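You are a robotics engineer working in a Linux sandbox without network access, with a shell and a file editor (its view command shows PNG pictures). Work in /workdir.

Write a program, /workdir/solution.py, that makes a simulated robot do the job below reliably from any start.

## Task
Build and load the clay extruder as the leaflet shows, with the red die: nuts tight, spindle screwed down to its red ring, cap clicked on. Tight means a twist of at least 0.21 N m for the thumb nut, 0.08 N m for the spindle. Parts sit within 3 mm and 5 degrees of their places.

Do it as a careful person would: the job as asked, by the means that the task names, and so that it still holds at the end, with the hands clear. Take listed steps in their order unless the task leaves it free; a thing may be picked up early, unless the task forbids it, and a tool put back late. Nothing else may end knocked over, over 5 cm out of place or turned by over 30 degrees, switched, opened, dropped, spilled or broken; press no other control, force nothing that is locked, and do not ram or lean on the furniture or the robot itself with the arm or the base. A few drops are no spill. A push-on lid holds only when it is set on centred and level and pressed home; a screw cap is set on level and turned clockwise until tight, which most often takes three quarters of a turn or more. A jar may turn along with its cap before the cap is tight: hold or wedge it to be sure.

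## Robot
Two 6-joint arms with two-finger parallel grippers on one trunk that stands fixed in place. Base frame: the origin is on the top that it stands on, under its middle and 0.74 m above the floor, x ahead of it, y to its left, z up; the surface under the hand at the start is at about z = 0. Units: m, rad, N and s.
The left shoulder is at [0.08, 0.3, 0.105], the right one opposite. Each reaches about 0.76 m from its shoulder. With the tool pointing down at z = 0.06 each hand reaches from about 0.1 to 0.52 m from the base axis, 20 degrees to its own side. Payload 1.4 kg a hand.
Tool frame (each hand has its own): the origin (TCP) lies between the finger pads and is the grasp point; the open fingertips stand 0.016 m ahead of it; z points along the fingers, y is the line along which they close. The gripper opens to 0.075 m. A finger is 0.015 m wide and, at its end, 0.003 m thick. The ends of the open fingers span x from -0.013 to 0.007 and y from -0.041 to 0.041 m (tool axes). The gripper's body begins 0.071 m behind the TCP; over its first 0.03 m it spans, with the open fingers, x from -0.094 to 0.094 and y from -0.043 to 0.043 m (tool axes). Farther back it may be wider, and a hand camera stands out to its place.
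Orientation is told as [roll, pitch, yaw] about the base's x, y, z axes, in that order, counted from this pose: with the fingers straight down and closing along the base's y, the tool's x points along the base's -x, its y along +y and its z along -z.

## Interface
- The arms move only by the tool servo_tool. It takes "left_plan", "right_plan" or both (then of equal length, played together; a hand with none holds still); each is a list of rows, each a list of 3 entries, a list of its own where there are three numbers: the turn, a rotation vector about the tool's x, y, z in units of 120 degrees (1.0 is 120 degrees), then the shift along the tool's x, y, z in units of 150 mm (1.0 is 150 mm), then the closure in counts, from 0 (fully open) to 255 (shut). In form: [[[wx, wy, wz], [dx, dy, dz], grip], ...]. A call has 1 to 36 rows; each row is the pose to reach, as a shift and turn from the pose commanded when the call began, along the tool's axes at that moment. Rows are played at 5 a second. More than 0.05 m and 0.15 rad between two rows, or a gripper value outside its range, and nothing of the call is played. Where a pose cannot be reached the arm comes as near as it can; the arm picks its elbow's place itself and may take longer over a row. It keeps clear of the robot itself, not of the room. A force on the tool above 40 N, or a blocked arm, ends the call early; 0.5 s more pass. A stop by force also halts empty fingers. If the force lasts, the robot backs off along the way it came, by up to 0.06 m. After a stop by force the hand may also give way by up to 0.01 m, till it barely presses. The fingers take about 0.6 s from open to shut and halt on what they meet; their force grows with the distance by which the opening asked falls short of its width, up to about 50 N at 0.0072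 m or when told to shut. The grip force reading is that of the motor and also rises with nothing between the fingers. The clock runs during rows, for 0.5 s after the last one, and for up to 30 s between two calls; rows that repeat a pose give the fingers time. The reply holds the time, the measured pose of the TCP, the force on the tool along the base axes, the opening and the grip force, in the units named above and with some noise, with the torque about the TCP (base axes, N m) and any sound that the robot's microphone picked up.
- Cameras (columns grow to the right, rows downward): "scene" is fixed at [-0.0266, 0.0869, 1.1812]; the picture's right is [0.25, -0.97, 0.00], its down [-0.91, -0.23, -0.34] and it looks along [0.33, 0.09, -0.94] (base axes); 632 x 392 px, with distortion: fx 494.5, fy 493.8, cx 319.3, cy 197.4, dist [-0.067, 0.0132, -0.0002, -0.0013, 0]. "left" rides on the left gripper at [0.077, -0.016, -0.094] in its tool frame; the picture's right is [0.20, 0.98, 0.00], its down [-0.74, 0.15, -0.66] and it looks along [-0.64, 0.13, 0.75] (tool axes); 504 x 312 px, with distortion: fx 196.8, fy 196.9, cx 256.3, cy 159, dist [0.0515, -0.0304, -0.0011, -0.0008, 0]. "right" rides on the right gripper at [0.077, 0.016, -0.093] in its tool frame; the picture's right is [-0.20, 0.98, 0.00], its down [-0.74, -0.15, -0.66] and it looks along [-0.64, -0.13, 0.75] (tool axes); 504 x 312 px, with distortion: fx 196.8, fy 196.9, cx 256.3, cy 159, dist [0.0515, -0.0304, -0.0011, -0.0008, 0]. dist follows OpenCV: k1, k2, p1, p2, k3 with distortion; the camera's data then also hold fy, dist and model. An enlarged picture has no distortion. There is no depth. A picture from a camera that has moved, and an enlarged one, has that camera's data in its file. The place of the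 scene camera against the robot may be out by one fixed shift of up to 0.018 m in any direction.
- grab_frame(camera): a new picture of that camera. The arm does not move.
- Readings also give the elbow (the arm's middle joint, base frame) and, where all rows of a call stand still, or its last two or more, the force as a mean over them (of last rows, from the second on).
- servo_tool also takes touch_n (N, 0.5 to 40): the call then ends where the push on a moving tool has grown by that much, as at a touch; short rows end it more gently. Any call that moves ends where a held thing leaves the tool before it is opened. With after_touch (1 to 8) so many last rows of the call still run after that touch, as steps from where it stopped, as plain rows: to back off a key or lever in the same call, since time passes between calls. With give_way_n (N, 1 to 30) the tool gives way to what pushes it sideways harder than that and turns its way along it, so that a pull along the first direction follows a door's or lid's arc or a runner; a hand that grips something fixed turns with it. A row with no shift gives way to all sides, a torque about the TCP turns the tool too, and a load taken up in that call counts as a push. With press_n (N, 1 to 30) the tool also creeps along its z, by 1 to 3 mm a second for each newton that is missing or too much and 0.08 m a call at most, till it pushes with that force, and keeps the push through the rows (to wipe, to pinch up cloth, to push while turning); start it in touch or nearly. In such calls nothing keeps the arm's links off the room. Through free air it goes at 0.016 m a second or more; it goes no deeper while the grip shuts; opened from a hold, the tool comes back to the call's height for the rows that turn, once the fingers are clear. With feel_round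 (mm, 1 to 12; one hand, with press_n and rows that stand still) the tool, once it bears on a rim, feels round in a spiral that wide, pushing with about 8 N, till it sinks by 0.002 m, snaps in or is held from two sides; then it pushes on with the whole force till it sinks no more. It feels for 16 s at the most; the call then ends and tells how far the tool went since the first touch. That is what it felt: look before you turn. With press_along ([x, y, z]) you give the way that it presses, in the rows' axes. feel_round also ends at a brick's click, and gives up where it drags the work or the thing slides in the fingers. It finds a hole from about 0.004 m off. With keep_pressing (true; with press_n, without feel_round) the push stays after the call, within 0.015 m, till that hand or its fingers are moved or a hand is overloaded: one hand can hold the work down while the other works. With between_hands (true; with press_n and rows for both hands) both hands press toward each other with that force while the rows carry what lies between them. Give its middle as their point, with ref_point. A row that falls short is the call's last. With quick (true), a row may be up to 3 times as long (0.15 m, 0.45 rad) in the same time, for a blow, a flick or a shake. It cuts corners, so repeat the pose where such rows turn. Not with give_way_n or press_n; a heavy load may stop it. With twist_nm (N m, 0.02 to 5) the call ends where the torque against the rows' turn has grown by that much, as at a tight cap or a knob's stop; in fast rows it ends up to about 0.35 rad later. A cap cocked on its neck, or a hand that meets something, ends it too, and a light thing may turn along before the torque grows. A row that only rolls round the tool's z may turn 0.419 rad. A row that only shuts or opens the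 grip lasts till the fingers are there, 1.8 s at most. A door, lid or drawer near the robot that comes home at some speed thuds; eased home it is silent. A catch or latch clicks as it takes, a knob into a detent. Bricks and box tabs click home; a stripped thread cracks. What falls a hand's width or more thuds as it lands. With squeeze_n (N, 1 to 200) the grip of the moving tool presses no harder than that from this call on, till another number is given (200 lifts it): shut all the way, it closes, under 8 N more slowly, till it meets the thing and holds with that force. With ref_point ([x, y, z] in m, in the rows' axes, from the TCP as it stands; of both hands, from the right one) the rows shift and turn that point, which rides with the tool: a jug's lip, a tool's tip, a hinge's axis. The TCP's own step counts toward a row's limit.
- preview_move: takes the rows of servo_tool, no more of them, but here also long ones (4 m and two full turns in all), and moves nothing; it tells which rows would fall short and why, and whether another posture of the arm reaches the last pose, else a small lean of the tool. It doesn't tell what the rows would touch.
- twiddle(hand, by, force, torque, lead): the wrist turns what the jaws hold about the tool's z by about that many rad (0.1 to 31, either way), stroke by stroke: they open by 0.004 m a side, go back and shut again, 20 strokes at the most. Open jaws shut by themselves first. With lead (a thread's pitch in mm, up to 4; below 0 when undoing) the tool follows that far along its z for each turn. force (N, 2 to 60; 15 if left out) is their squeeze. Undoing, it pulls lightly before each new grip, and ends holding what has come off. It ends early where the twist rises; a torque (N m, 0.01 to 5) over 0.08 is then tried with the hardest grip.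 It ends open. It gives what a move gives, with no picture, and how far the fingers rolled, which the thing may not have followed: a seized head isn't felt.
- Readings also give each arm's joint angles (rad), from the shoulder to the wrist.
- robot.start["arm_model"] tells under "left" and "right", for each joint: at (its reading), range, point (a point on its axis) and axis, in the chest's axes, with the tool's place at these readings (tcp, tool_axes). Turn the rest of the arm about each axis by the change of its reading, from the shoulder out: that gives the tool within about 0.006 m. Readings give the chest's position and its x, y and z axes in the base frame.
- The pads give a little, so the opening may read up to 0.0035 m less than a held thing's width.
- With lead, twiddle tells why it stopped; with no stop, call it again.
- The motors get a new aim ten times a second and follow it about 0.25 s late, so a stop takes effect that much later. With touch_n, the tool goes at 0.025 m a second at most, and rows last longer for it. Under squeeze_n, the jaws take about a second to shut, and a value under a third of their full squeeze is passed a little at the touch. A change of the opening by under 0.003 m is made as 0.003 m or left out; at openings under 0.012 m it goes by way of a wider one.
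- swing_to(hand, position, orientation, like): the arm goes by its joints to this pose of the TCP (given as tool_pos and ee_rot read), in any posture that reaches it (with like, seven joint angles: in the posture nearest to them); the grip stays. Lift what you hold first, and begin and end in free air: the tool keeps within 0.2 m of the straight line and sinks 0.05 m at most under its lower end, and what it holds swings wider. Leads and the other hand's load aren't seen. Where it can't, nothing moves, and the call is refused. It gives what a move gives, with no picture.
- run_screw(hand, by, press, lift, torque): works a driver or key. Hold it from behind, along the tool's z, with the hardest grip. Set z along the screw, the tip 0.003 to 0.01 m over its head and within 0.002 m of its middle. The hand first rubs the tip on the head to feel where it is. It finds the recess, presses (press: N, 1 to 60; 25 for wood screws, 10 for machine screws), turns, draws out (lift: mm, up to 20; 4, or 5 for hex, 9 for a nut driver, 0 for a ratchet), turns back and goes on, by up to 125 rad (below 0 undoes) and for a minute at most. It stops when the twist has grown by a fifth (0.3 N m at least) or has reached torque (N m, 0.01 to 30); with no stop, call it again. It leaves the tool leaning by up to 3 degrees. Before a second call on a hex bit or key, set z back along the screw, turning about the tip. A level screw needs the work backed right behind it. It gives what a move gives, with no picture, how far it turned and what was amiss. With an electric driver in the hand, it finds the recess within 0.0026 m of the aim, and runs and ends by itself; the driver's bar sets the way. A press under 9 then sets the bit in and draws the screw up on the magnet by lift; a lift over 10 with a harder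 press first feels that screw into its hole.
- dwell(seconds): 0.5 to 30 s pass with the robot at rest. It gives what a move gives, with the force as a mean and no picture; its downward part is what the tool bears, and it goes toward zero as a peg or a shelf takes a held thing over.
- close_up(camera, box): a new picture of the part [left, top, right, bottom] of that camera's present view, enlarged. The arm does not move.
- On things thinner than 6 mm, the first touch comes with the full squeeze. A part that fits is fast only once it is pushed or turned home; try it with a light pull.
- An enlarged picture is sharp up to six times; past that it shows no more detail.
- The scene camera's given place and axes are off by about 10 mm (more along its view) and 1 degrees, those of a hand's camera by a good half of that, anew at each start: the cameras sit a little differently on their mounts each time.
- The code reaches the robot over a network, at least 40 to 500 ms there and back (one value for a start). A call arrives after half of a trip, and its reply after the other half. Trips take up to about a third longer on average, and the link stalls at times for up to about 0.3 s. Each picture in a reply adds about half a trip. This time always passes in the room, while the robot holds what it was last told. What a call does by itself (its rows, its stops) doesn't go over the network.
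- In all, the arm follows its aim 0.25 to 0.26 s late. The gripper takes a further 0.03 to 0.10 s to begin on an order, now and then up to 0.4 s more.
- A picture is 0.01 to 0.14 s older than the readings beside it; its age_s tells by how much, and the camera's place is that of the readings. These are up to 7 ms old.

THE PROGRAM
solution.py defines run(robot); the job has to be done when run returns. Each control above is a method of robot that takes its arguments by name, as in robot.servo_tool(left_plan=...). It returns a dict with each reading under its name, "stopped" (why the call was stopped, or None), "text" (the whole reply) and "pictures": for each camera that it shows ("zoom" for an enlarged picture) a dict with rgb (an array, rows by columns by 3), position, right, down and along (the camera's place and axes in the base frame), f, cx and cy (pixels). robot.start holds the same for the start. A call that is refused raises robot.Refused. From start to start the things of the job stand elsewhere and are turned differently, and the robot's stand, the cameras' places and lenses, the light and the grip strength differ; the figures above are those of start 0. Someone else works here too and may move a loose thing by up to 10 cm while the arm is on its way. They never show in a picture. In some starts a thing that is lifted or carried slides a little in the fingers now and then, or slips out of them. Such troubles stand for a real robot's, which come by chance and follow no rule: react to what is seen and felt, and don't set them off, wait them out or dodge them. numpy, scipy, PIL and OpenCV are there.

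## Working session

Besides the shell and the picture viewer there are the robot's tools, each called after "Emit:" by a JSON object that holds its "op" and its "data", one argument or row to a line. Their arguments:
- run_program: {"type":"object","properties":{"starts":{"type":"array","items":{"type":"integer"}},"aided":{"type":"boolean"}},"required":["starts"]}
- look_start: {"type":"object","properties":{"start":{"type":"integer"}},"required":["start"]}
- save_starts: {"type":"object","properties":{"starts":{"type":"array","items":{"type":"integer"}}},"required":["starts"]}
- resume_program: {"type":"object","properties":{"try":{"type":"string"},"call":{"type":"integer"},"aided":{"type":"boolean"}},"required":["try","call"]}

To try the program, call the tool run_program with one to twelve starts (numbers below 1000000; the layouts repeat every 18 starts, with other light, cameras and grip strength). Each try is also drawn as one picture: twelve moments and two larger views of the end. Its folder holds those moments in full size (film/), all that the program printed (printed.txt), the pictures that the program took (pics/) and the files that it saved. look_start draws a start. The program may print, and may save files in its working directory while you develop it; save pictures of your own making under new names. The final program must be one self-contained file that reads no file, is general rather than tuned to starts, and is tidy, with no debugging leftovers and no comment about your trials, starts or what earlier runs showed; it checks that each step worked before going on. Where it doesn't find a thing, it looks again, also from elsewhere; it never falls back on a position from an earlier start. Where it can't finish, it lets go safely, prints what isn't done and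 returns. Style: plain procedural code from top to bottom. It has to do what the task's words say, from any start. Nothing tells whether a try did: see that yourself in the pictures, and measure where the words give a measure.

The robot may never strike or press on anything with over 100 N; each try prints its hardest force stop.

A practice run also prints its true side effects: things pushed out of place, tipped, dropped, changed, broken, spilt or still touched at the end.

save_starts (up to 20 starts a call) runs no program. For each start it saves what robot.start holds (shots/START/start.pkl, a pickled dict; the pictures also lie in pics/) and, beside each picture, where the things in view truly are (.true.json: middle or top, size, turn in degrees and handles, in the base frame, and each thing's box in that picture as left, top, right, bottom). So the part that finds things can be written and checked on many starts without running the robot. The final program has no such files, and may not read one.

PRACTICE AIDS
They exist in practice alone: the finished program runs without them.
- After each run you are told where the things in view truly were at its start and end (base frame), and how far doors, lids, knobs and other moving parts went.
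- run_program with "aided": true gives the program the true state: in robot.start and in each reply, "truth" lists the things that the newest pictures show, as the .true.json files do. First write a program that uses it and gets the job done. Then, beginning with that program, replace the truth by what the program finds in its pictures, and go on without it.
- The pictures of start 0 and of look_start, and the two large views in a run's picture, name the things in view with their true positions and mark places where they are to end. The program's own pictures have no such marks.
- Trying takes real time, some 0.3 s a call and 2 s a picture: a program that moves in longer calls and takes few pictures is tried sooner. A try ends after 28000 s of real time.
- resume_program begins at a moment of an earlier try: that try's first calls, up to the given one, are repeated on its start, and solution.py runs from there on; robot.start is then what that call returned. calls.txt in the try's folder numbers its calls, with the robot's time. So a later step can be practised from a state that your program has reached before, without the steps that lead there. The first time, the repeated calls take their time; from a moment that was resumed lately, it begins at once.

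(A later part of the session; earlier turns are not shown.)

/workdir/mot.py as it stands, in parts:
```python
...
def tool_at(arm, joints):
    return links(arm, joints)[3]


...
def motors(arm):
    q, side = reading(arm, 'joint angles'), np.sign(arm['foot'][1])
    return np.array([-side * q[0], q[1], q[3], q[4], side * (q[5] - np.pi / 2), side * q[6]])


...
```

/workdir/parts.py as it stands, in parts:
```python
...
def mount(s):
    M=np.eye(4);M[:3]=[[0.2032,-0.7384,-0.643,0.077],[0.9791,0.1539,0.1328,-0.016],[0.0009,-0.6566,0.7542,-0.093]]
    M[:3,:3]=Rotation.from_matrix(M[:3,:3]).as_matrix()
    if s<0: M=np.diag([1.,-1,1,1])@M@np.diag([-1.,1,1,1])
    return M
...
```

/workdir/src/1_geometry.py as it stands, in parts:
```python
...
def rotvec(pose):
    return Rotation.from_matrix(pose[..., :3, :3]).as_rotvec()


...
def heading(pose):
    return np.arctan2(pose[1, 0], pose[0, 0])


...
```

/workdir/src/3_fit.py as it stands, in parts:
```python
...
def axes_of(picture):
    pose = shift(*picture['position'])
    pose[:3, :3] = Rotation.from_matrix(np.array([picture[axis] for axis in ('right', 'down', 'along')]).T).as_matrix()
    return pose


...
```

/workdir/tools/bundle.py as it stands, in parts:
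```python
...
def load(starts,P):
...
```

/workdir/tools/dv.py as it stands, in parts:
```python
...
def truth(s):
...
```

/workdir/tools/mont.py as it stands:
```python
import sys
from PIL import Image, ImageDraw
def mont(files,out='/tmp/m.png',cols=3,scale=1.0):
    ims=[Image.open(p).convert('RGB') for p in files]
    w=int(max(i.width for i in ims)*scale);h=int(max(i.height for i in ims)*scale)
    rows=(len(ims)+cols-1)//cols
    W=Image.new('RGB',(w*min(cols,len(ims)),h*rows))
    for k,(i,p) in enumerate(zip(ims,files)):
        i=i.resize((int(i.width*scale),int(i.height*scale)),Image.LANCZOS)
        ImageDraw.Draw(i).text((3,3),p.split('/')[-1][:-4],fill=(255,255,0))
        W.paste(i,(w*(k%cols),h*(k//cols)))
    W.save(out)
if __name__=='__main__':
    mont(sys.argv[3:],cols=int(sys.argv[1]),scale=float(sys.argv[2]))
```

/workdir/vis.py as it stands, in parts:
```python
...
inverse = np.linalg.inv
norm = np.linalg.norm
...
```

```bash
cd /workdir && cat tools/bundle.py parts.py; ls runs; cat /tmp/d2.py; ls runs/015_start0 runs/015_start0/pics
```

```text
"""dev: joint solve of part dimensions and per-start arm errors from runs/014_*."""
import sys;sys.path.insert(0,'/workdir')
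from geo import *;from mot import *;from parts import *
import parts,pickle
np.set_printoptions(precision=1,suppress=True,linewidth=190)
def grav(arm,q):
    u,f,w,t=links(arm,q);rad=np.stack([np.cos(q[...,0]),np.sin(q[...,0]),0*q[...,0]],-1)
    com=t[...,:3,3]-.11*t[...,:3,2]-.04*t[...,:3,0]
    r=lambda a,b:((a-b)*rad).sum(-1)
    P=[x[...,:3,3] for x in(u,f,w)]
    side=np.cross(com-(P[2]-.074*w[...,:3,2]),[0,0,-1.]);side=(side*w[...,:3,0]).sum(-1)
    return np.stack([1.2*r(P[1],P[0])+.9*r(P[2],P[0])+.9*r(com,P[0]),.9*r(P[2],P[1])+.9*r(com,P[1]),.9*r(com,P[2]),.7*side],-1)*9.8
GR=dict(off=np.r_[[.04]*5,1e-9],cam=[.012]*3+[.04]*3,S=[.01,.01,.02],grav=[.004,.004,.01,.03],sin=[.01]*12,base=[.02,.02],xy=[.02,.02,.01],back=[.004]*6,gw=[.05]*6,roll=[.05],gsign=[.004]*4,gain=[.01]*6,geo=[.003]*9,tilt=[.01]*7)
def cam(arm,q,p,dq=0):
    g=lambda k:p.get(k,np.zeros(len(GR[k])))
    t=q+g('back')*dq+g('gw')*q+g('off')+g('gain')*q+np.sin(q)*g('sin')[:6]+np.cos(q)*g('sin')[6:]
    t[:,1:5]+=grav(arm,q)*g('grav')+np.tanh(grav(arm,q)/.05)*g('gsign');t=t.T;e=g('geo');b=g('base');a=g('tilt')
    T=shift(*arm["foot"])@frame(g("xy"),[*b,0])@spin(2,t[0])@frame([.02+e[0],e[1],0],[a[0],0,0])@spin(1,t[1])@frame([0,0,UPPER_ARM+e[2]],[a[1],0,a[2]])@spin(1,t[2]-np.pi/2)@frame([.245+e[3],0,.06],[a[3],0,a[4]])@spin(1,t[3]-np.pi/2)@frame([0,0,-WRIST+e[4]],[0,0,a[5]])@spin(0,t[4])@frame([e[5],e[6],0],[0,a[6],0])@spin(2,t[5])@shift(*HAND)@DOWNWARD
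    return T@mount(np.sign(arm['foot'][1]))@frame(g('cam')[:3],g('cam')[3:])
def tpose(t):
    k=NAME[t['name']];c=t['centre'];yaw=np.radians(t['yaw'])
    if k=='spindle': return shift(*c)@spin(2,yaw)@spin(0,-np.radians(t['tilt']))@shift(z=-.0505)
    return shift(c[0],c[1],0)@spin(2,yaw)
def normal_eq(v,k,f,free):
    G=D[k];fac=getattr(parts,k);S=fac(G);T=f['pose'];m=f['good'];seen=f['seen'][m];P=f['points'][m]
    own=np.array([abs((P@s['planes'][:,:3].T+s['planes'][:,3]).max(1))*1e4+abs(sdist(v,s,T,pixels(v,apply(T,P)))) for s in S]).argmin(0)
    def r(S,T):
        o=np.zeros(len(seen))
        for j in set(own): o[own==j]=sdist(v,S[j],T,seen[own==j])
        return o
    r0=r(S,T);J=np.array([(r(S,nudged(T,d,T[:3,3]))-r0)/1e-4 for d in np.eye(6)*1e-4]+[(r(fac({**G,n:G[n]+.05}),T)-r0)/.05 for n in free]).T
    w=1/(1+(r0/.7)**2)/1.5**2
    return J.T@(w[:,None]*J),J.T@(w*r0)
def load(starts,P):
    O=[]
    for s in starts:
        L=pickle.load(open(f'/workdir/runs/014_start{s}/log.pkl','rb'));arm=dict(foot=np.array([.06,.3*np.sign(L['S'][1]),.105]))
        for t,q,r,z in L['log']:
            k='stand' if t=='stand' else NAME.get(t['name']) if isinstance(t,dict) else None
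            if k not in FREE: continue
            v=make_view(z,cam(arm,q[None].copy(),P[s])[0]);T=shift(*L['S']) if k=='stand' else tpose(t);S=getattr(parts,k)(D[k])
            f=fit(v,S,T,[.006,.006,.006,.02,.02,.03],search=.02 if k!='stand' else .03)
            f=fit(v,S,f['pose'],[.01,.01,.01,.03,.03,.06],search=.003)
            if f['score']<.62 or f['count']<50: continue
            O.append(dict(s=s,arm=arm,q=q,k=k,T=T,C=v['pose'],f=f['pose'],eq=normal_eq(v,k,f,FREE[k])))
    return O
def solve(O,P,groups,geometry=True,verbose=True):
    starts=sorted(P);sd=np.concatenate([GR[k] for k in groups]);cut=np.cumsum([len(GR[k]) for k in groups])[:-1];n=len(sd)
    names=[(k,x) for k in FREE for x in FREE[k]];N=n*len(starts)+len(names)
    prior=np.r_[np.tile(1/sd**2,len(starts)),np.ones(len(names))/(2. if geometry else 1e-6)**2]
    x=np.r_[np.concatenate([P[s].get(k,np.zeros(len(GR[k]))) for s in starts for k in groups]),np.zeros(len(names))]
    unpack=lambda v:dict(zip(groups,np.split(v,cut)))
    for it in range(4):
        A=np.diag(prior);b=prior*x;chi={};RES={}
        for i,s in enumerate(starts):
            os=[o for o in O if o['s']==s];Q=np.array([o['q'] for o in os])
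            def dp(v):
                p=unpack(v);C=cam(os[0]['arm'],Q.copy(),p,np.array([o.get('dq',np.zeros(6)) for o in os]))
                T=np.array([o['C']@inverse(c)@(o['T']@frame([*p['S'][:2],0],[0,0,p['S'][2]]) if o['k']=='stand' else o['T']) for o,c in zip(os,C)]);F=np.array([o['f'] for o in os])
                return np.c_[T[:,:3,3]-F[:,:3,3],Rotation.from_matrix(T[:,:3,:3]@F[:,:3,:3].transpose(0,2,1)).as_rotvec()]
            v=x[i*n:(i+1)*n];r=dp(v);J=np.stack([(dp(v+d)-r)/1e-6 for d in np.eye(n)*1e-6],-1)
            for o,ri,Ji in zip(os,r,J):
                H,g=o['eq'];gi=[n*len(starts)+names.index((o['k'],m)) for m in FREE[o['k']]]
                u=np.r_[ri,x[gi]];Qi=np.diag(1/np.square([.0004]*3+[.0015]*2+[.0015 if o['k']=='stand' else .01 if o['k'] in('crosshead','handle') else 1]))
                K=H[:,:6]@inverse(H[:6,:6]+Qi);Hm=H-K@H[:6];gm=g-K@g[:6]
                e=-inverse(H[:6,:6]+Qi)@(H[:6]@u+g[:6]);c=e@(Qi+Qi@np.linalg.pinv(H[:6,:6]+Qi*1e-3)@Qi)@e
                w=1/(1+c/20);chi.setdefault(o['k'],[]).append(c);RES.setdefault(o['k'],[]).append(ri)
                B=np.zeros((len(u),N));B[:6,i*n:(i+1)*n]=Ji;B[6+np.arange(len(gi)),gi]=1
                A+=w*B.T@Hm@B;b+=w*B.T@(Hm@u+gm)
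        x=x-np.linalg.solve(A,b)
    print(groups[3:],'median chi2',{k:round(float(np.median(c)),1) for k,c in chi.items()},'stand',np.median(abs(np.array(RES['stand'])),0)*1.48e3,'parts',np.median(abs(np.vstack([RES[k] for k in RES if k!='stand']))[:,:3],0)*1.48e3)
    P={s:unpack(x[i*n:(i+1)*n]) for i,s in enumerate(starts)}
    if verbose:
        for s in P: print('  ',s,{k:(v*1e3).round(1).tolist() for k,v in P[s].items()})
    return P,dict(zip(names,x[n*len(starts):]))
FREE=dict(stand=list(D['stand']),die=['r','h','rb','hb'],cap=['r','h','c'],nut=['r','lo','h'],piston=['r','h','hk'],crosshead=['x','y','h'],handle=['r','h','kx','kr','kh','ay','al','ah'],barrel=['r','h','ri'])
from vis import *
D=dict(
 stand=dict(py=56,top=197,sh=167,Tx=37.8,Ty=71.8,Tz=51,Uz=40.4,Bx=54.8,By=87.8,Bz=6.2,Hx=42.1,Hy=74.6,Hz=12.3,pr=7.4,sr=3.9,hr=6.6),
 die=dict(r=28,h=10,c=1,rb=22.5,hb=16,cb=1.5),
 barrel=dict(r=28.5,h=85,ri=23.5),
 slug=dict(r=21,h=30,c=3),
 piston=dict(r=22.5,h=18,rk=11,hk=36,c=1.5),
 crosshead=dict(x=73,y=16,h=14,px=56,rh=4.7,rc=6.5),
 nut=dict(r=15,lo=6,h=16,rb=9,rh=4.2),
 cap=dict(r=11,h=17,c=2.5),
 handle=dict(r=14,h=18,kx=52,kr=10,kl=0,kh=18,c=2,ay=6,al=3,ah=15),
 spindle=dict(r=6,r0=14,r1=18,c0=58,c1=72,rc=14,rs=6,s1=91,rp=4,top=101),
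 block=dict(x=35,h=34,rh=6.5))
def decal(colour,r,z,x=0,y=0,sides=36,phase=0): return lathe(colour,[(r,z-.1),(r,z+.05)],x,y,sides,phase)
def stand(g):
    S=[slab('blue',g['Bx'],g['By'],0,g['Bz']),slab('blue',g['Tx'],g['Ty'],g['Uz'],g['Tz'])]
    for s in (-1,1):
        S+=[rod('blue',11,g['Bz'],g['Uz'],0,s*g['py']),rod('mirror',g['pr'],g['Tz'],g['sh'],0,s*g['py']),decal('steel',g['pr'],g['sh'],0,s*g['py']),lathe('steel',[(g['sr'],g['sh']),(g['sr'],g['top']-1.5),(g['sr']-1.2,g['top'])],0,s*g['py'])]
        S+=[decal('steel',g['hr'],g['Hz'],t*g['Hx'],s*g['Hy'],6,np.pi/6) for t in (-1,1)]
    return S
def die(g,col='red'): return [lathe(col,[(g['r'],0),(g['r'],g['h']-g['c']),(g['r']-g['c'],g['h'])]),lathe(col,[(g['rb'],g['h']),(g['rb'],g['hb']-g['cb']),(g['rb']-g['cb'],g['hb'])])]
def barrel(g): return [rod('table',g['r'],0,g['h']-.1),decal('steel',g['r'],g['h']),decal('hole',g['ri'],g['h']+.05)]
def slug(g): return [lathe('clay',[(g['r']-g['c'],0),(g['r'],g['c']),(g['r'],g['h']-g['c']),(g['r']-g['c'],g['h'])])]
def piston(g): return [rod('white',g['r'],0,g['h']),lathe('steel',[(g['rk'],g['h']),(g['rk'],g['hk']-g['c']),(g['rk']-g['c'],g['hk'])])]
def crosshead(g): return [slab('blue',g['x'],g['y'],0,g['h'])]
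def nut(g): return [rod('brass',g['rb'],0,g['lo']),rod('brass',g['r'],g['lo'],g['h']),decal('hole',g['rh'],g['h'])]
def cap(g): return [lathe('orange',[(g['r'],0),(g['r'],g['h']-g['c']),(g['r']-g['c'],g['h'])])]
def handle(g): return [rod('black',g['r'],0,g['h']),slab('black',g['kx'],g['ay'],g['al'],g['ah'])]+[lathe('black',[(g['kr']-g['c'],g['kl']),(g['kr'],g['kl']+g['c']),(g['kr'],g['kh']-g['c']),(g['kr']-g['c'],g['kh'])],s*g['kx']) for s in(-1,1)]
def spindle(g): return [lathe('steel',[(g['r']-1.5,0),(g['r'],1.5),(g['r'],g['r0'])]),rod('red',g['r']+.1,g['r0'],g['r1']),rod('steel',g['r'],g['r1'],g['c0']),rod('steel',g['rc'],g['c0'],g['c1']),rod('steel',g['rs'],g['c1'],g['s1']),lathe('steel',[(g['rp'],g['s1']),(g['rp'],g['top']-1),(g['rp']-1,g['top'])])]
def mount(s):
    M=np.eye(4);M[:3]=[[0.2032,-0.7384,-0.643,0.077],[0.9791,0.1539,0.1328,-0.016],[0.0009,-0.6566,0.7542,-0.093]]
    M[:3,:3]=Rotation.from_matrix(M[:3,:3]).as_matrix()
    if s<0: M=np.diag([1.,-1,1,1])@M@np.diag([-1.,1,1,1])
    return M
NAME={'strap die':'die','extruder barrel':'barrel','clay slug':'slug','piston':'piston','crosshead':'crosshead','wing handle':'handle','thumb nut':'nut','spindle':'spindle','lock cap':'cap'}
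002_start7
003_start11
004_start2
005_start2
006_start2
007_start2
008_start12
008_start14
008_start15
008_start16
008_start7
008_start9
009_start7
010_start2
011_start2
012_start2
013_start2
014_start12
014_start2
014_start7
014_start9
015_start0
015_start1
015_start11
015_start14
015_start3
015_start4
015_start5
015_start7
015_start8
import sys;sys.path.insert(0,'/workdir/tools')
from dv import *
R={}
def collect(v,k,T,cam):
    S=SHAPES[k];f=fit(v,S,T,[.01,.01,.003,.01,.01,.05],search=.02)
    if f['score']<.45 or f['count']<15: return
    u=pixels(v,apply(f['pose'],corners(S)));lo,hi=u.min(0),u.max(0);w=(hi-lo).max()*.4
    g=np.random.uniform(lo-w,hi+w,(3000,2));g=g[((g>1)&(g<v['size']-2)).all(1)]
    c=[first_hit(v,g+d,[(S,f['pose'])])[1] for d in([0,0],[1.2,1.2],[-1.2,-1.2],[1.2,-1.2],[-1.2,1.2])];ok=np.all([x==c[0] for x in c],0)
    t=sample(v['tint'],g[None])[0];ref=np.median(t[c[0]=='table'],0)
    for n in set(c[0])-{'table'}:
        m=ok&(c[0]==n)
        if m.sum()>8: R.setdefault((k,n,cam),[]).append(np.median(t[m],0)-ref)
for s in(0,1,3,4,5,7,8,11,14):
    V=[make_view(p,axes_of(p)) for p in map(loadpic,sorted(glob.glob(f'runs/015_start{s}/pics/*zoom.png')))]
    T=truth(s);best=lambda P:min(V,key=lambda v:abs((pixels(v,P[:3,3])-v['size']/2)/v['size']).max())
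    v=best(T[0][1]);f=fit(v,SHAPES['stand'],T[0][1],[.02,.02,.02,.01,.01,.02],search=.06);fix=f['pose']@inverse(T[0][1])
    for k,P in T:
        if k in SHAPES: collect(best(fix@P),k,fix@P,'scene')
import bundle
O,P,_=pickle.load(open('old/B2.pkl','rb'));_,P=pickle.load(open('old/V.pkl','rb'))
for s in P:
    L=pickle.load(open(f'runs/014_start{s}/log.pkl','rb'));arm=dict(foot=np.array([.06,.3*np.sign(L['S'][1]),.105]))
    for t,q,r,z in L['log']:
        if isinstance(t,dict) and t['name'] in NAME:
            k=NAME[t['name']];T=min([p for n,p in truth(s) if n==k],key=lambda p:norm(p[:2,3]-t['centre'][:2]))
            collect(make_view(z,bundle.cam(arm,q[None].copy(),P[s])[0]),k,T,'hand')
for key in sorted(R):
    a=np.array(R[key]);print(key,len(a),'med',np.median(a,0),'lo',np.percentile(a,5,0),'hi',np.percentile(a,95,0),'model',TINTS[key[1]]-TINTS['table'])
runs/015_start0:
calls.txt
film
film.png
pics
printed.txt
solution.py

runs/015_start0/pics:
000_left.json
000_left.png
000_right.json
000_right.png
000_scene.json
000_scene.png
008_zoom.json
008_zoom.png
010_zoom.json
010_zoom.png
011_zoom.json
011_zoom.png
012_zoom.json
012_zoom.png
013_zoom.json
013_zoom.png
014_zoom.json
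014_zoom.png
015_zoom.json
015_zoom.png
016_zoom.json
016_zoom.png
017_zoom.json
017_zoom.png
018_scene.json
018_scene.png
```

View /workdir/start0/pics/000_scene.png

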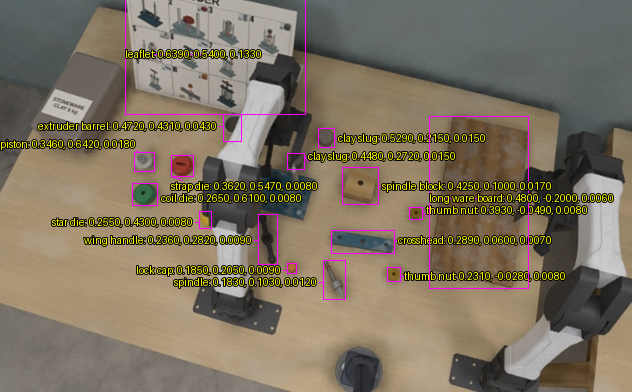

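```bash
cd /workdir && sed -i "s/k=NAME\[t\['name'\]\];T=min(\[p for n,p in truth(s) if n==k\],key=lambda p:norm(p\[:2,3\]-t\['centre'\]\[:2\]))/k=NAME[t['name']];T=bundle.tpose(t)/" /tmp/d2.py && python3 /tmp/d2.py 2>&1 | tail -40; python3 tools/mont.py 2 1.3 runs/015_start{1,3,4,8}/pics/018_scene.png
```

```text
Traceback (most recent call last):
  File "/tmp/d2.py", line 26, in <module>
    k=NAME[t['name']];T=bundle.tpose(t)
                        ~~~~~~~~~~~~^^^
  File "/workdir/tools/bundle.py", line 21, in tpose
    k=NAME[t['name']];c=t['centre'];yaw=np.radians(t['yaw'])
      ~~~~^^^^^^^^^^^
KeyError: 'star die'
```

View /tmp/m.png

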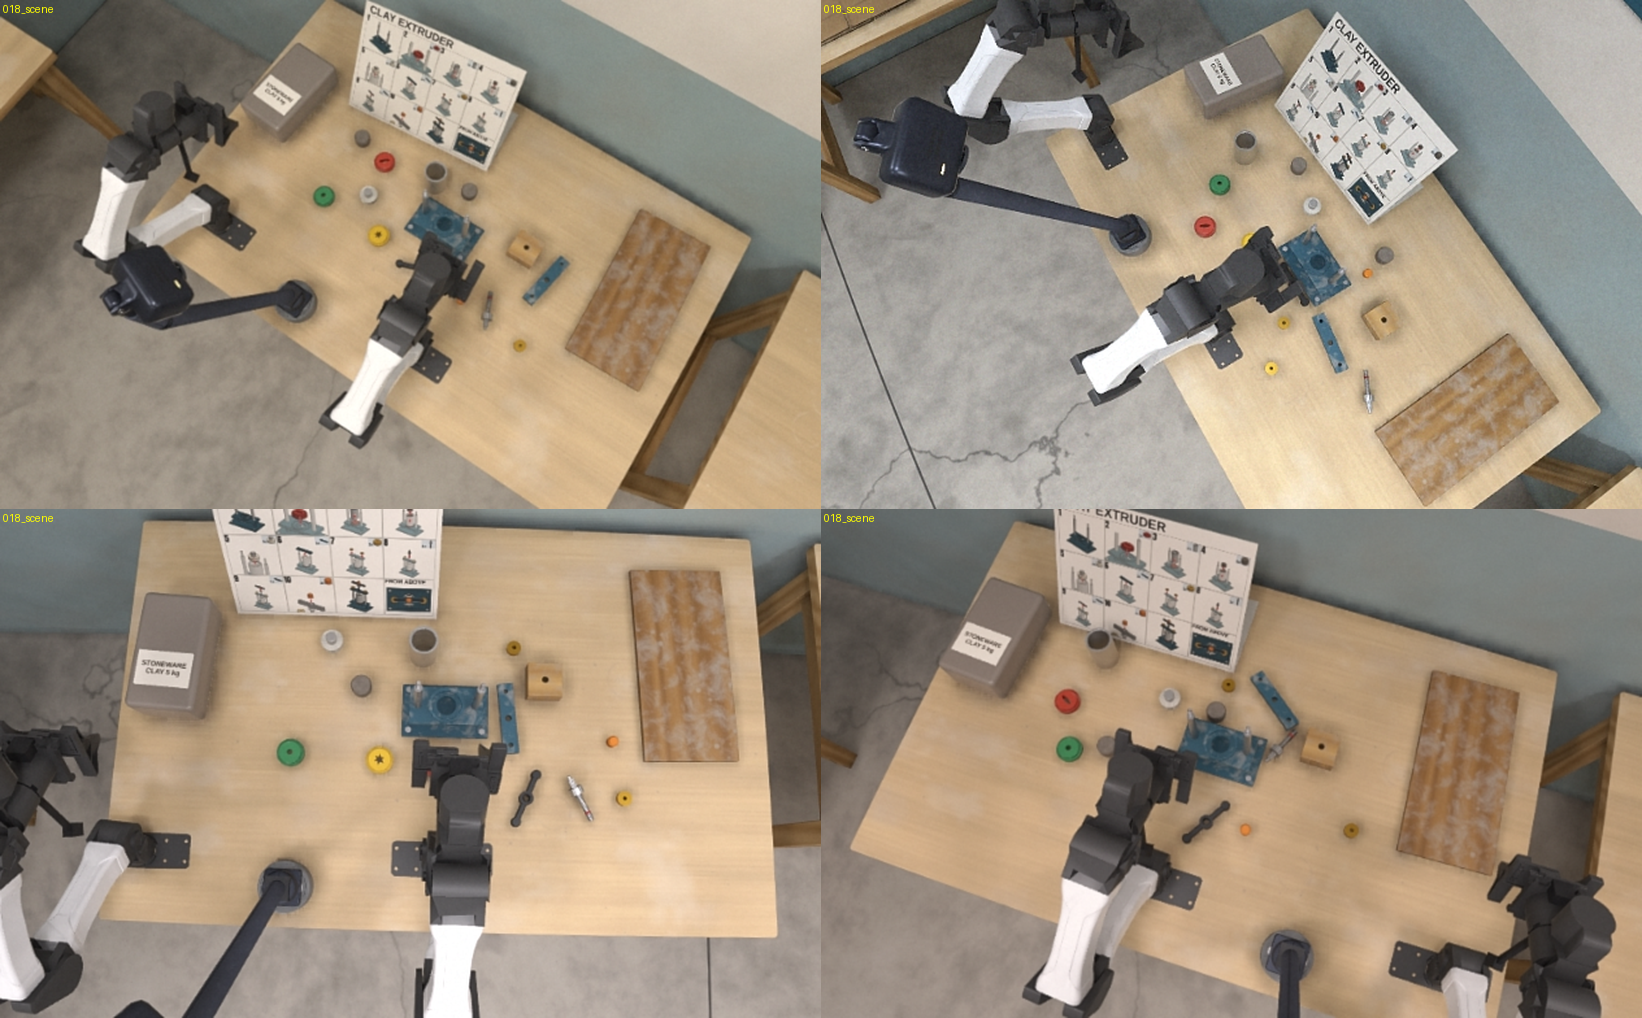

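```bash
cd /workdir && sed -i "s/if isinstance(t,dict) and t\['name'\] in NAME:/if isinstance(t,dict) and t['name'] in bundle.NAME:/" /tmp/d2.py && python3 /tmp/d2.py 2>&1 | tail -40; python3 - <<'E'
import sys;sys.path.insert(0,'/workdir/tools')
from dv import *
P={}
for s in range(18):
    T=truth(s);y=T[0][1][1,3]
    for k,p in T: P.setdefault(k,[]).append([p[0,3],p[1,3]-y,np.degrees(heading(p))])
for k in P:
    a=np.array(P[k]);print(k,len(a),a.min(0),a.max(0))
E
```

```text
('bag', 'clay', 'scene') 4 med [ 0.  0. -0.] lo [-0. -0. -0.] hi [0.  0.1 0. ] model [-0.1  0.2 -0.1]
('barrel', 'hole', 'hand') 6 med [-0.   0.1 -0.2] lo [-0.  -0.  -0.3] hi [ 0.   0.1 -0.2] model [ 0.   0.1 -0.3]
('barrel', 'hole', 'scene') 9 med [-0.   0.1 -0.2] lo [-0.  -0.  -0.3] hi [ 0.   0.1 -0.2] model [ 0.   0.1 -0.3]
('barrel', 'steel', 'hand') 6 med [-0.1  0.2 -0. ] lo [-0.1  0.1 -0.1] hi [-0.1  0.2  0. ] model [-0.1  0.2 -0. ]
('barrel', 'steel', 'scene') 9 med [-0.1  0.2 -0. ] lo [-0.1  0.2 -0. ] hi [-0.1  0.2  0.1] model [-0.1  0.2 -0. ]
('block', 'hole', 'scene') 5 med [ 0.1 -0.2 -0.3] lo [ 0.1 -0.2 -0.4] hi [ 0.1 -0.1 -0.3] model [ 0.   0.1 -0.3]
('block', 'wood', 'scene') 9 med [ 0.1 -0.1 -0. ] lo [ 0.1 -0.1 -0.1] hi [ 0.1 -0.1 -0. ] model [ 0.1 -0.2 -0.1]
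('cap', 'orange', 'hand') 7 med [ 0.3 -0.5 -0.1] lo [ 0.3 -0.6 -0.1] hi [ 0.4 -0.4 -0.1] model [ 0.4 -0.5 -0.1]
('cap', 'orange', 'scene') 7 med [ 0.3 -0.5 -0.1] lo [ 0.3 -0.6 -0.1] hi [ 0.3 -0.4 -0.1] model [ 0.4 -0.5 -0.1]
('crosshead', 'blue', 'hand') 8 med [-0.4  0.3 -0.1] lo [-0.5  0.3 -0.2] hi [-0.3  0.4 -0.1] model [-0.5  0.4 -0.2]
('crosshead', 'blue', 'scene') 9 med [-0.4  0.3 -0.2] lo [-0.5  0.3 -0.2] hi [-0.4  0.4 -0.1] model [-0.5  0.4 -0.2]
('die', 'red', 'hand') 7 med [ 0.7  0.  -0.2] lo [ 0.6  0.  -0.2] hi [ 0.7  0.1 -0.1] model [ 0.7  0.  -0.1]
('die', 'red', 'scene') 8 med [ 0.7  0.  -0.2] lo [ 0.6 -0.1 -0.2] hi [ 0.7  0.1 -0. ] model [ 0.7  0.  -0.1]
('green die', 'green', 'scene') 9 med [-0.7 -0.2 -0.1] lo [-0.8 -0.2 -0.2] hi [-0.7 -0.2 -0.1] model [-1.  -0.3 -0.2]
('handle', 'black', 'hand') 8 med [-0.1  0.2 -0.3] lo [-0.1  0.2 -0.3] hi [-0.1  0.2 -0.3] model [-0.1  0.2 -0.3]
('handle', 'black', 'scene') 6 med [-0.1  0.2 -0.2] lo [-0.1  0.1 -0.3] hi [-0.1  0.2 -0.1] model [-0.1  0.2 -0.3]
('nut', 'brass', 'hand') 10 med [ 0.1 -0.8 -0.2] lo [-0.1 -0.8 -0.2] hi [ 0.1 -0.4  0. ] model [ 0.1 -0.8 -0.2]
('nut', 'brass', 'scene') 16 med [ 0.1 -0.7 -0.1] lo [ 0.1 -0.8 -0.2] hi [ 0.1 -0.7 -0.1] model [ 0.1 -0.8 -0.2]
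('piston', 'steel', 'hand') 4 med [-0.1  0.2 -0. ] lo [-0.1  0.2 -0.1] hi [-0.1  0.2 -0. ] model [-0.1  0.2 -0. ]
('piston', 'steel', 'scene') 9 med [-0.1  0.2 -0. ] lo [-0.1  0.2 -0. ] hi [-0.1  0.2  0. ] model [-0.1  0.2 -0. ]
('piston', 'white', 'hand') 4 med [-0.1  0.2  0. ] lo [-0.1  0.2  0. ] hi [-0.1  0.2  0.1] model [-0.1  0.2  0.1]
('piston', 'white', 'scene') 9 med [-0.1  0.2  0. ] lo [-0.1  0.2  0. ] hi [-0.1  0.2  0.1] model [-0.1  0.2  0.1]
('slug', 'clay', 'hand') 12 med [-0.1  0.1 -0.1] lo [-0.1  0.1 -0.1] hi [-0.   0.2 -0.1] model [-0.1  0.2 -0.1]
('slug', 'clay', 'scene') 15 med [-0.1  0.1 -0.1] lo [-0.1  0.1 -0.1] hi [-0.   0.2 -0.1] model [-0.1  0.2 -0.1]
('stand', 'blue', 'scene') 9 med [-0.4  0.3 -0.2] lo [-0.4  0.3 -0.2] hi [-0.4  0.3 -0.1] model [-0.5  0.4 -0.2]
('stand', 'mirror', 'scene') 9 med [-0.1  0.2 -0.1] lo [-0.1  0.1 -0.1] hi [-0.1  0.2 -0.1] model [-0.   0.1 -0.1]
('stand', 'steel', 'scene') 9 med [-0.1  0.2 -0. ] lo [-0.1  0.2 -0. ] hi [-0.1  0.2  0. ] model [-0.1  0.2 -0. ]
('yellow die', 'yellow', 'scene') 5 med [ 0.1 -0.8 -0.1] lo [-0.  -0.8 -0.2] hi [ 0.1 -0.  -0.1] model [ 0.  -0.9 -0.1]
stand 18 [0.36 0.   0.  ] [0.36 0.   0.  ]
die 17 [   0.08   -0.   -159.  ] [  0.48   0.36 156.  ]
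barrel 18 [   0.15   -0.08 -167.  ] [  0.5    0.38 178.  ]
slug 36 [   0.13   -0.18 -175.  ] [  0.53   0.33 161.  ]
piston 18 [   0.13    0.04 -159.  ] [  0.5    0.34 176.  ]
crosshead 18 [   0.1    -0.33 -177.  ] [  0.53   0.01 170.  ]
handle 18 [   0.12   -0.16 -178.  ] [  0.3    0.24 176.  ]
nut 36 [   0.13   -0.36 -169.  ] [  0.6    0.21 173.  ]
spindle 18 [   0.13   -0.37 -159.  ] [  0.58   0.05 172.  ]
cap 18 [   0.17   -0.35 -134.  ] [  0.49   0.01 177.  ]
long ware board 13 [  0.48  -0.5  -88.  ] [  0.48  -0.5  -88.  ]
yellow die 15 [  0.26   0.13 -70.  ] [  0.26   0.13 -70.  ]
block 18 [  0.42  -0.2  -90.  ] [  0.42  -0.2  -90.  ]
leaflet 12 [  0.62   0.18 -97.  ] [  0.66   0.24 -85.  ]
green die 18 [  0.27   0.31 -70.  ] [  0.27   0.31 -70.  ]
bag 14 [  0.45   0.55 -94.  ] [  0.45   0.55 -94.  ]
```

```bash
cd /workdir && sed -i "s/^for key in sorted(R):/np.set_printoptions(precision=2)\nfor key in sorted(R):/" /tmp/d2.py && python3 /tmp/d2.py 2>&1 | tail -40; grep -n "def cam\|def scan" -r tools src | head; cat runs/015_start0/pics/010_zoom.json; cat runs/015_start0/pics/018_scene.json
```

```text
('bag', 'clay', 'scene') 4 med [ 0.01  0.02 -0.03] lo [-0.04 -0.03 -0.06] hi [0.05 0.13 0.02] model [-0.06  0.16 -0.09]
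('barrel', 'hole', 'hand') 6 med [-0.02  0.05 -0.24] lo [-0.04 -0.03 -0.31] hi [ 0.02  0.1  -0.22] model [ 0.    0.07 -0.27]
('barrel', 'hole', 'scene') 9 med [-0.01  0.05 -0.19] lo [-0.04 -0.   -0.25] hi [ 0.01  0.11 -0.16] model [ 0.    0.07 -0.27]
('barrel', 'steel', 'hand') 6 med [-0.11  0.19 -0.02] lo [-0.12  0.08 -0.07] hi [-0.06  0.19  0.01] model [-0.11  0.22 -0.02]
('barrel', 'steel', 'scene') 9 med [-0.1   0.19 -0.01] lo [-0.12  0.17 -0.03] hi [-0.1   0.21  0.06] model [-0.11  0.22 -0.02]
('block', 'hole', 'scene') 3 med [ 0.1  -0.14 -0.34] lo [ 0.1  -0.15 -0.36] hi [ 0.1  -0.14 -0.33] model [ 0.    0.07 -0.27]
('block', 'wood', 'scene') 9 med [ 0.07 -0.13 -0.05] lo [ 0.06 -0.14 -0.09] hi [ 0.08 -0.12 -0.02] model [ 0.11 -0.16 -0.06]
('cap', 'orange', 'hand') 7 med [ 0.35 -0.51 -0.09] lo [ 0.33 -0.56 -0.13] hi [ 0.36 -0.38 -0.07] model [ 0.38 -0.47 -0.09]
('cap', 'orange', 'scene') 7 med [ 0.33 -0.51 -0.07] lo [ 0.31 -0.56 -0.16] hi [ 0.35 -0.41 -0.06] model [ 0.38 -0.47 -0.09]
('crosshead', 'blue', 'hand') 8 med [-0.44  0.35 -0.15] lo [-0.49  0.31 -0.18] hi [-0.33  0.36 -0.13] model [-0.49  0.36 -0.18]
('crosshead', 'blue', 'scene') 9 med [-0.43  0.33 -0.16] lo [-0.47  0.31 -0.17] hi [-0.37  0.36 -0.11] model [-0.49  0.36 -0.18]
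('die', 'red', 'hand') 7 med [ 0.71  0.05 -0.16] lo [ 0.59  0.02 -0.18] hi [ 0.73  0.1  -0.13] model [ 0.69  0.05 -0.15]
('die', 'red', 'scene') 8 med [ 0.7   0.02 -0.16] lo [ 0.55 -0.08 -0.18] hi [ 0.74  0.1  -0.04] model [ 0.69  0.05 -0.15]
('green die', 'green', 'scene') 9 med [-0.74 -0.16 -0.15] lo [-0.76 -0.17 -0.16] hi [-0.72 -0.15 -0.14] model [-0.97 -0.25 -0.17]
('handle', 'black', 'hand') 8 med [-0.13  0.22 -0.29] lo [-0.13  0.17 -0.34] hi [-0.09  0.23 -0.25] model [-0.13  0.23 -0.27]
('handle', 'black', 'scene') 6 med [-0.12  0.2  -0.23] lo [-0.12  0.11 -0.32] hi [-0.07  0.22 -0.16] model [-0.13  0.23 -0.27]
('nut', 'brass', 'hand') 10 med [ 0.12 -0.77 -0.15] lo [-0.07 -0.78 -0.17] hi [ 0.14 -0.4   0.05] model [ 0.14 -0.78 -0.17]
('nut', 'brass', 'scene') 16 med [ 0.13 -0.73 -0.14] lo [ 0.1  -0.76 -0.17] hi [ 0.14 -0.69 -0.08] model [ 0.14 -0.78 -0.17]
('piston', 'steel', 'hand') 4 med [-0.12  0.2  -0.02] lo [-0.13  0.17 -0.07] hi [-0.1   0.21 -0.02] model [-0.11  0.22 -0.02]
('piston', 'steel', 'scene') 9 med [-0.11  0.19 -0.02] lo [-0.12  0.18 -0.05] hi [-0.11  0.21  0.01] model [-0.11  0.22 -0.02]
('piston', 'white', 'hand') 4 med [-0.11  0.17  0.05] lo [-0.12  0.15  0.01] hi [-0.1   0.18  0.06] model [-0.1   0.17  0.05]
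('piston', 'white', 'scene') 9 med [-0.1   0.17  0.04] lo [-0.11  0.15  0.02] hi [-0.1   0.18  0.06] model [-0.1   0.17  0.05]
('slug', 'clay', 'hand') 12 med [-0.06  0.15 -0.1 ] lo [-0.08  0.13 -0.14] hi [-0.05  0.16 -0.07] model [-0.06  0.16 -0.09]
('slug', 'clay', 'scene') 15 med [-0.05  0.14 -0.08] lo [-0.06  0.12 -0.12] hi [-0.05  0.16 -0.05] model [-0.06  0.16 -0.09]
('stand', 'blue', 'scene') 9 med [-0.41  0.31 -0.17] lo [-0.44  0.31 -0.2 ] hi [-0.38  0.33 -0.14] model [-0.49  0.36 -0.18]
('stand', 'mirror', 'scene') 9 med [-0.12  0.16 -0.12] lo [-0.14  0.07 -0.15] hi [-0.04  0.18 -0.1 ] model [-0.04  0.1  -0.07]
('stand', 'steel', 'scene') 8 med [-0.12  0.2  -0.02] lo [-0.12  0.19 -0.03] hi [-0.11  0.21  0.03] model [-0.11  0.22 -0.02]
('yellow die', 'yellow', 'scene') 5 med [ 0.06 -0.78 -0.08] lo [-0.05 -0.81 -0.14] hi [ 0.06 -0.05 -0.06] model [ 0.04 -0.89 -0.06]
tools/bundle.py:14:def cam(arm,q,p,dq=0):
{"position": [-0.0266, 0.0869, 1.1812], "right": [0.2497, -0.9683, 0.0], "down": [-0.9098, -0.2346, -0.3423], "along": [0.3314, 0.0855, -0.9396], "f": 1319.1, "cx": 874.8, "cy": 198.4, "age_s": 0.109}{"position": [-0.0266, 0.0869, 1.1812], "right": [0.2497, -0.9683, 0.0], "down": [-0.9098, -0.2346, -0.3423], "along": [0.3314, 0.0855, -0.9396], "f": 494.5, "cx": 319.3, "cy": 197.4, "fy": 493.8, "dist": [-0.067, 0.0132, -0.0002, -0.0013, 0], "model": "radial", "age_s": 0.135}
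```

```bash
cd /workdir && python3 - <<'E'
import sys;sys.path.insert(0,'/workdir/tools')
from dv import *
R=[]
for s in range(18):
    T=truth(s);y=T[0][1][1,3];foot=np.array([.06,.3*np.sign(y)])
    d=[(round(float(norm(p[:2,3]-foot)),3),k,p[:2,3].round(3).tolist()) for k,p in T if k in('die','barrel','slug','piston','crosshead','handle','nut','spindle','cap')]
    d.sort();print(s,round(y,2),d[0],d[-2],d[-1])
import mot,parts
for s in (0,1,2,3,7):
    st=pickle.load(open(f'shots/{s}/start.pkl','rb'))
    for h in('left','right'):
        a=dict(hand=h,foot=np.array([.06,.3 if h=='left' else -.3,.105]),reply=st)
        M=inverse(mot.tool_at(a,mot.motors(a)))@axes_of(st['pictures'][h]);d=inverse(parts.mount(np.sign(a['foot'][1])))@M
        print(s,h,d[:3,3]*1e3,rotvec(d)*1e3,st[h+'_joint angles'],st['pictures'][h]['f'])
print([k for k in st])
E
```

```text
0 0.3 (0.157, 'cap', [0.185, 0.205]) (0.477, 'slug', [0.529, 0.215]) (0.482, 'nut', [0.393, -0.049])
1 -0.2 (0.118, 'nut', [0.133, -0.207]) (0.499, 'die', [0.431, 0.033]) (0.574, 'slug', [0.453, 0.118])
2 0.3 (0.143, 'handle', [0.195, 0.252]) (0.491, 'nut', [0.401, -0.053]) (0.539, 'spindle', [0.508, -0.001])
3 -0.3 (0.174, 'nut', [0.134, -0.458]) (0.469, 'slug', [0.524, -0.369]) (0.478, 'slug', [0.469, -0.053])
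4 -0.3 (0.114, 'slug', [0.162, -0.352]) (0.46, 'nut', [0.498, -0.44]) (0.502, 'piston', [0.502, -0.063])
5 -0.2 (0.169, 'nut', [0.141, -0.152]) (0.471, 'barrel', [0.38, 0.045]) (0.541, 'piston', [0.382, 0.135])
6 0.3 (0.14, 'cap', [0.173, 0.217]) (0.471, 'slug', [0.394, 0.632]) (0.507, 'slug', [0.488, 0.572])
7 0.3 (0.157, 'barrel', [0.149, 0.429]) (0.48, 'piston', [0.463, 0.561]) (0.5, 'spindle', [0.528, 0.124])
8 0.25 (0.16, 'handle', [0.204, 0.23]) (0.463, 'crosshead', [0.506, 0.175]) (0.508, 'barrel', [0.493, 0.566])
9 -0.2 (0.137, 'die', [0.128, -0.181]) (0.553, 'spindle', [0.585, -0.475]) (0.591, 'piston', [0.492, 0.104])
10 -0.2 (0.149, 'handle', [0.197, -0.241]) (0.498, 'die', [0.427, 0.037]) (0.518, 'piston', [0.351, 0.129])
11 0.3 (0.169, 'slug', [0.144, 0.447]) (0.473, 'crosshead', [0.525, 0.215]) (0.474, 'die', [0.397, 0.634])
12 -0.2 (0.096, 'spindle', [0.155, -0.282]) (0.509, 'die', [0.483, -0.017]) (0.579, 'piston', [0.458, 0.12])
13 0.3 (0.134, 'spindle', [0.191, 0.332]) (0.495, 'barrel', [0.394, 0.666]) (0.535, 'slug', [0.48, 0.632])
14 0.3 (0.146, 'slug', [0.167, 0.4]) (0.475, 'crosshead', [0.52, 0.183]) (0.541, 'barrel', [0.448, 0.677])
15 -0.2 (0.174, 'handle', [0.216, -0.223]) (0.46, 'crosshead', [0.52, -0.318]) (0.498, 'barrel', [0.376, 0.085])
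16 -0.3 (0.135, 'piston', [0.133, -0.186]) (0.483, 'slug', [0.408, 0.035]) (0.549, 'nut', [0.597, -0.413])
17 0.3 (0.117, 'nut', [0.151, 0.226]) (0.457, 'piston', [0.445, 0.547]) (0.476, 'nut', [0.438, 0.01])
0 left [ 1.49 -0.66 -0.82] [0.   0.82 1.71] [-0.002, 0.464, 0.0, 1.29, 1.417, 1.583, 0.012] 196.8
0 right [-0.13  0.36 -0.02] [-2.21 -0.49  2.17] [0.009, 0.457, 0.0, 1.264, 1.452, 1.557, -0.009] 196.8
1 left [0.13 1.04 0.58] [-1.27  0.4   0.17] [0.009, 0.442, 0.0, 1.299, 1.412, 1.559, 0.017] 196.8
1 right [-0.86 -0.43 -0.32] [ 0.16 -1.75 -1.38] [0.0, 0.445, 0.0, 1.269, 1.438, 1.56, -0.012] 196.8
2 left [0.64 0.55 3.39] [-0.83 -0.58  0.48] [-1.091, 0.349, 0.0, 1.456, 1.318, 1.555, -1.07] 196.8
2 right [-0.66 -0.28 -0.14] [-0.27 -0.37 -1.1 ] [0.009, 0.449, 0.0, 1.274, 1.438, 1.559, 0.017] 196.8
3 left [ 0.92 -1.59 -0.67] [ 1.88 -1.72  0.68] [0.009, 0.436, 0.0, 1.333, 1.384, 1.557, 0.014] 196.8
3 right [ 0.52 -0.15  0.18] [ 1.18 -0.81 -0.6 ] [0.0, 0.447, 0.0, 1.285, 1.422, 1.587, -0.01] 196.8
7 left [ 1.62 -0.19  0.11] [-0.98  2.13  1.82] [0.028, 0.286, 0.0, 1.281, 1.503, 1.698, 0.054] 196.8
7 right [-0.22  0.38 -0.39] [-0.36  0.83 -0.79] [0.01, 0.454, 0.0, 1.285, 1.422, 1.555, 0.016] 196.8
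['stopped', 'text', 'time', 'left_tool_pos', 'left_ee_rot', 'left_wrist_force', 'left_torque', 'left_finger_gap', 'left_grip_force', 'left_joint angles', 'left_elbow', 'right_tool_pos', 'right_ee_rot', 'right_wrist_force', 'right_torque', 'right_finger_gap', 'right_grip_force', 'right_joint angles', 'right_elbow', 'chest position', 'chest axes', 'pictures', 'arm_model']
```

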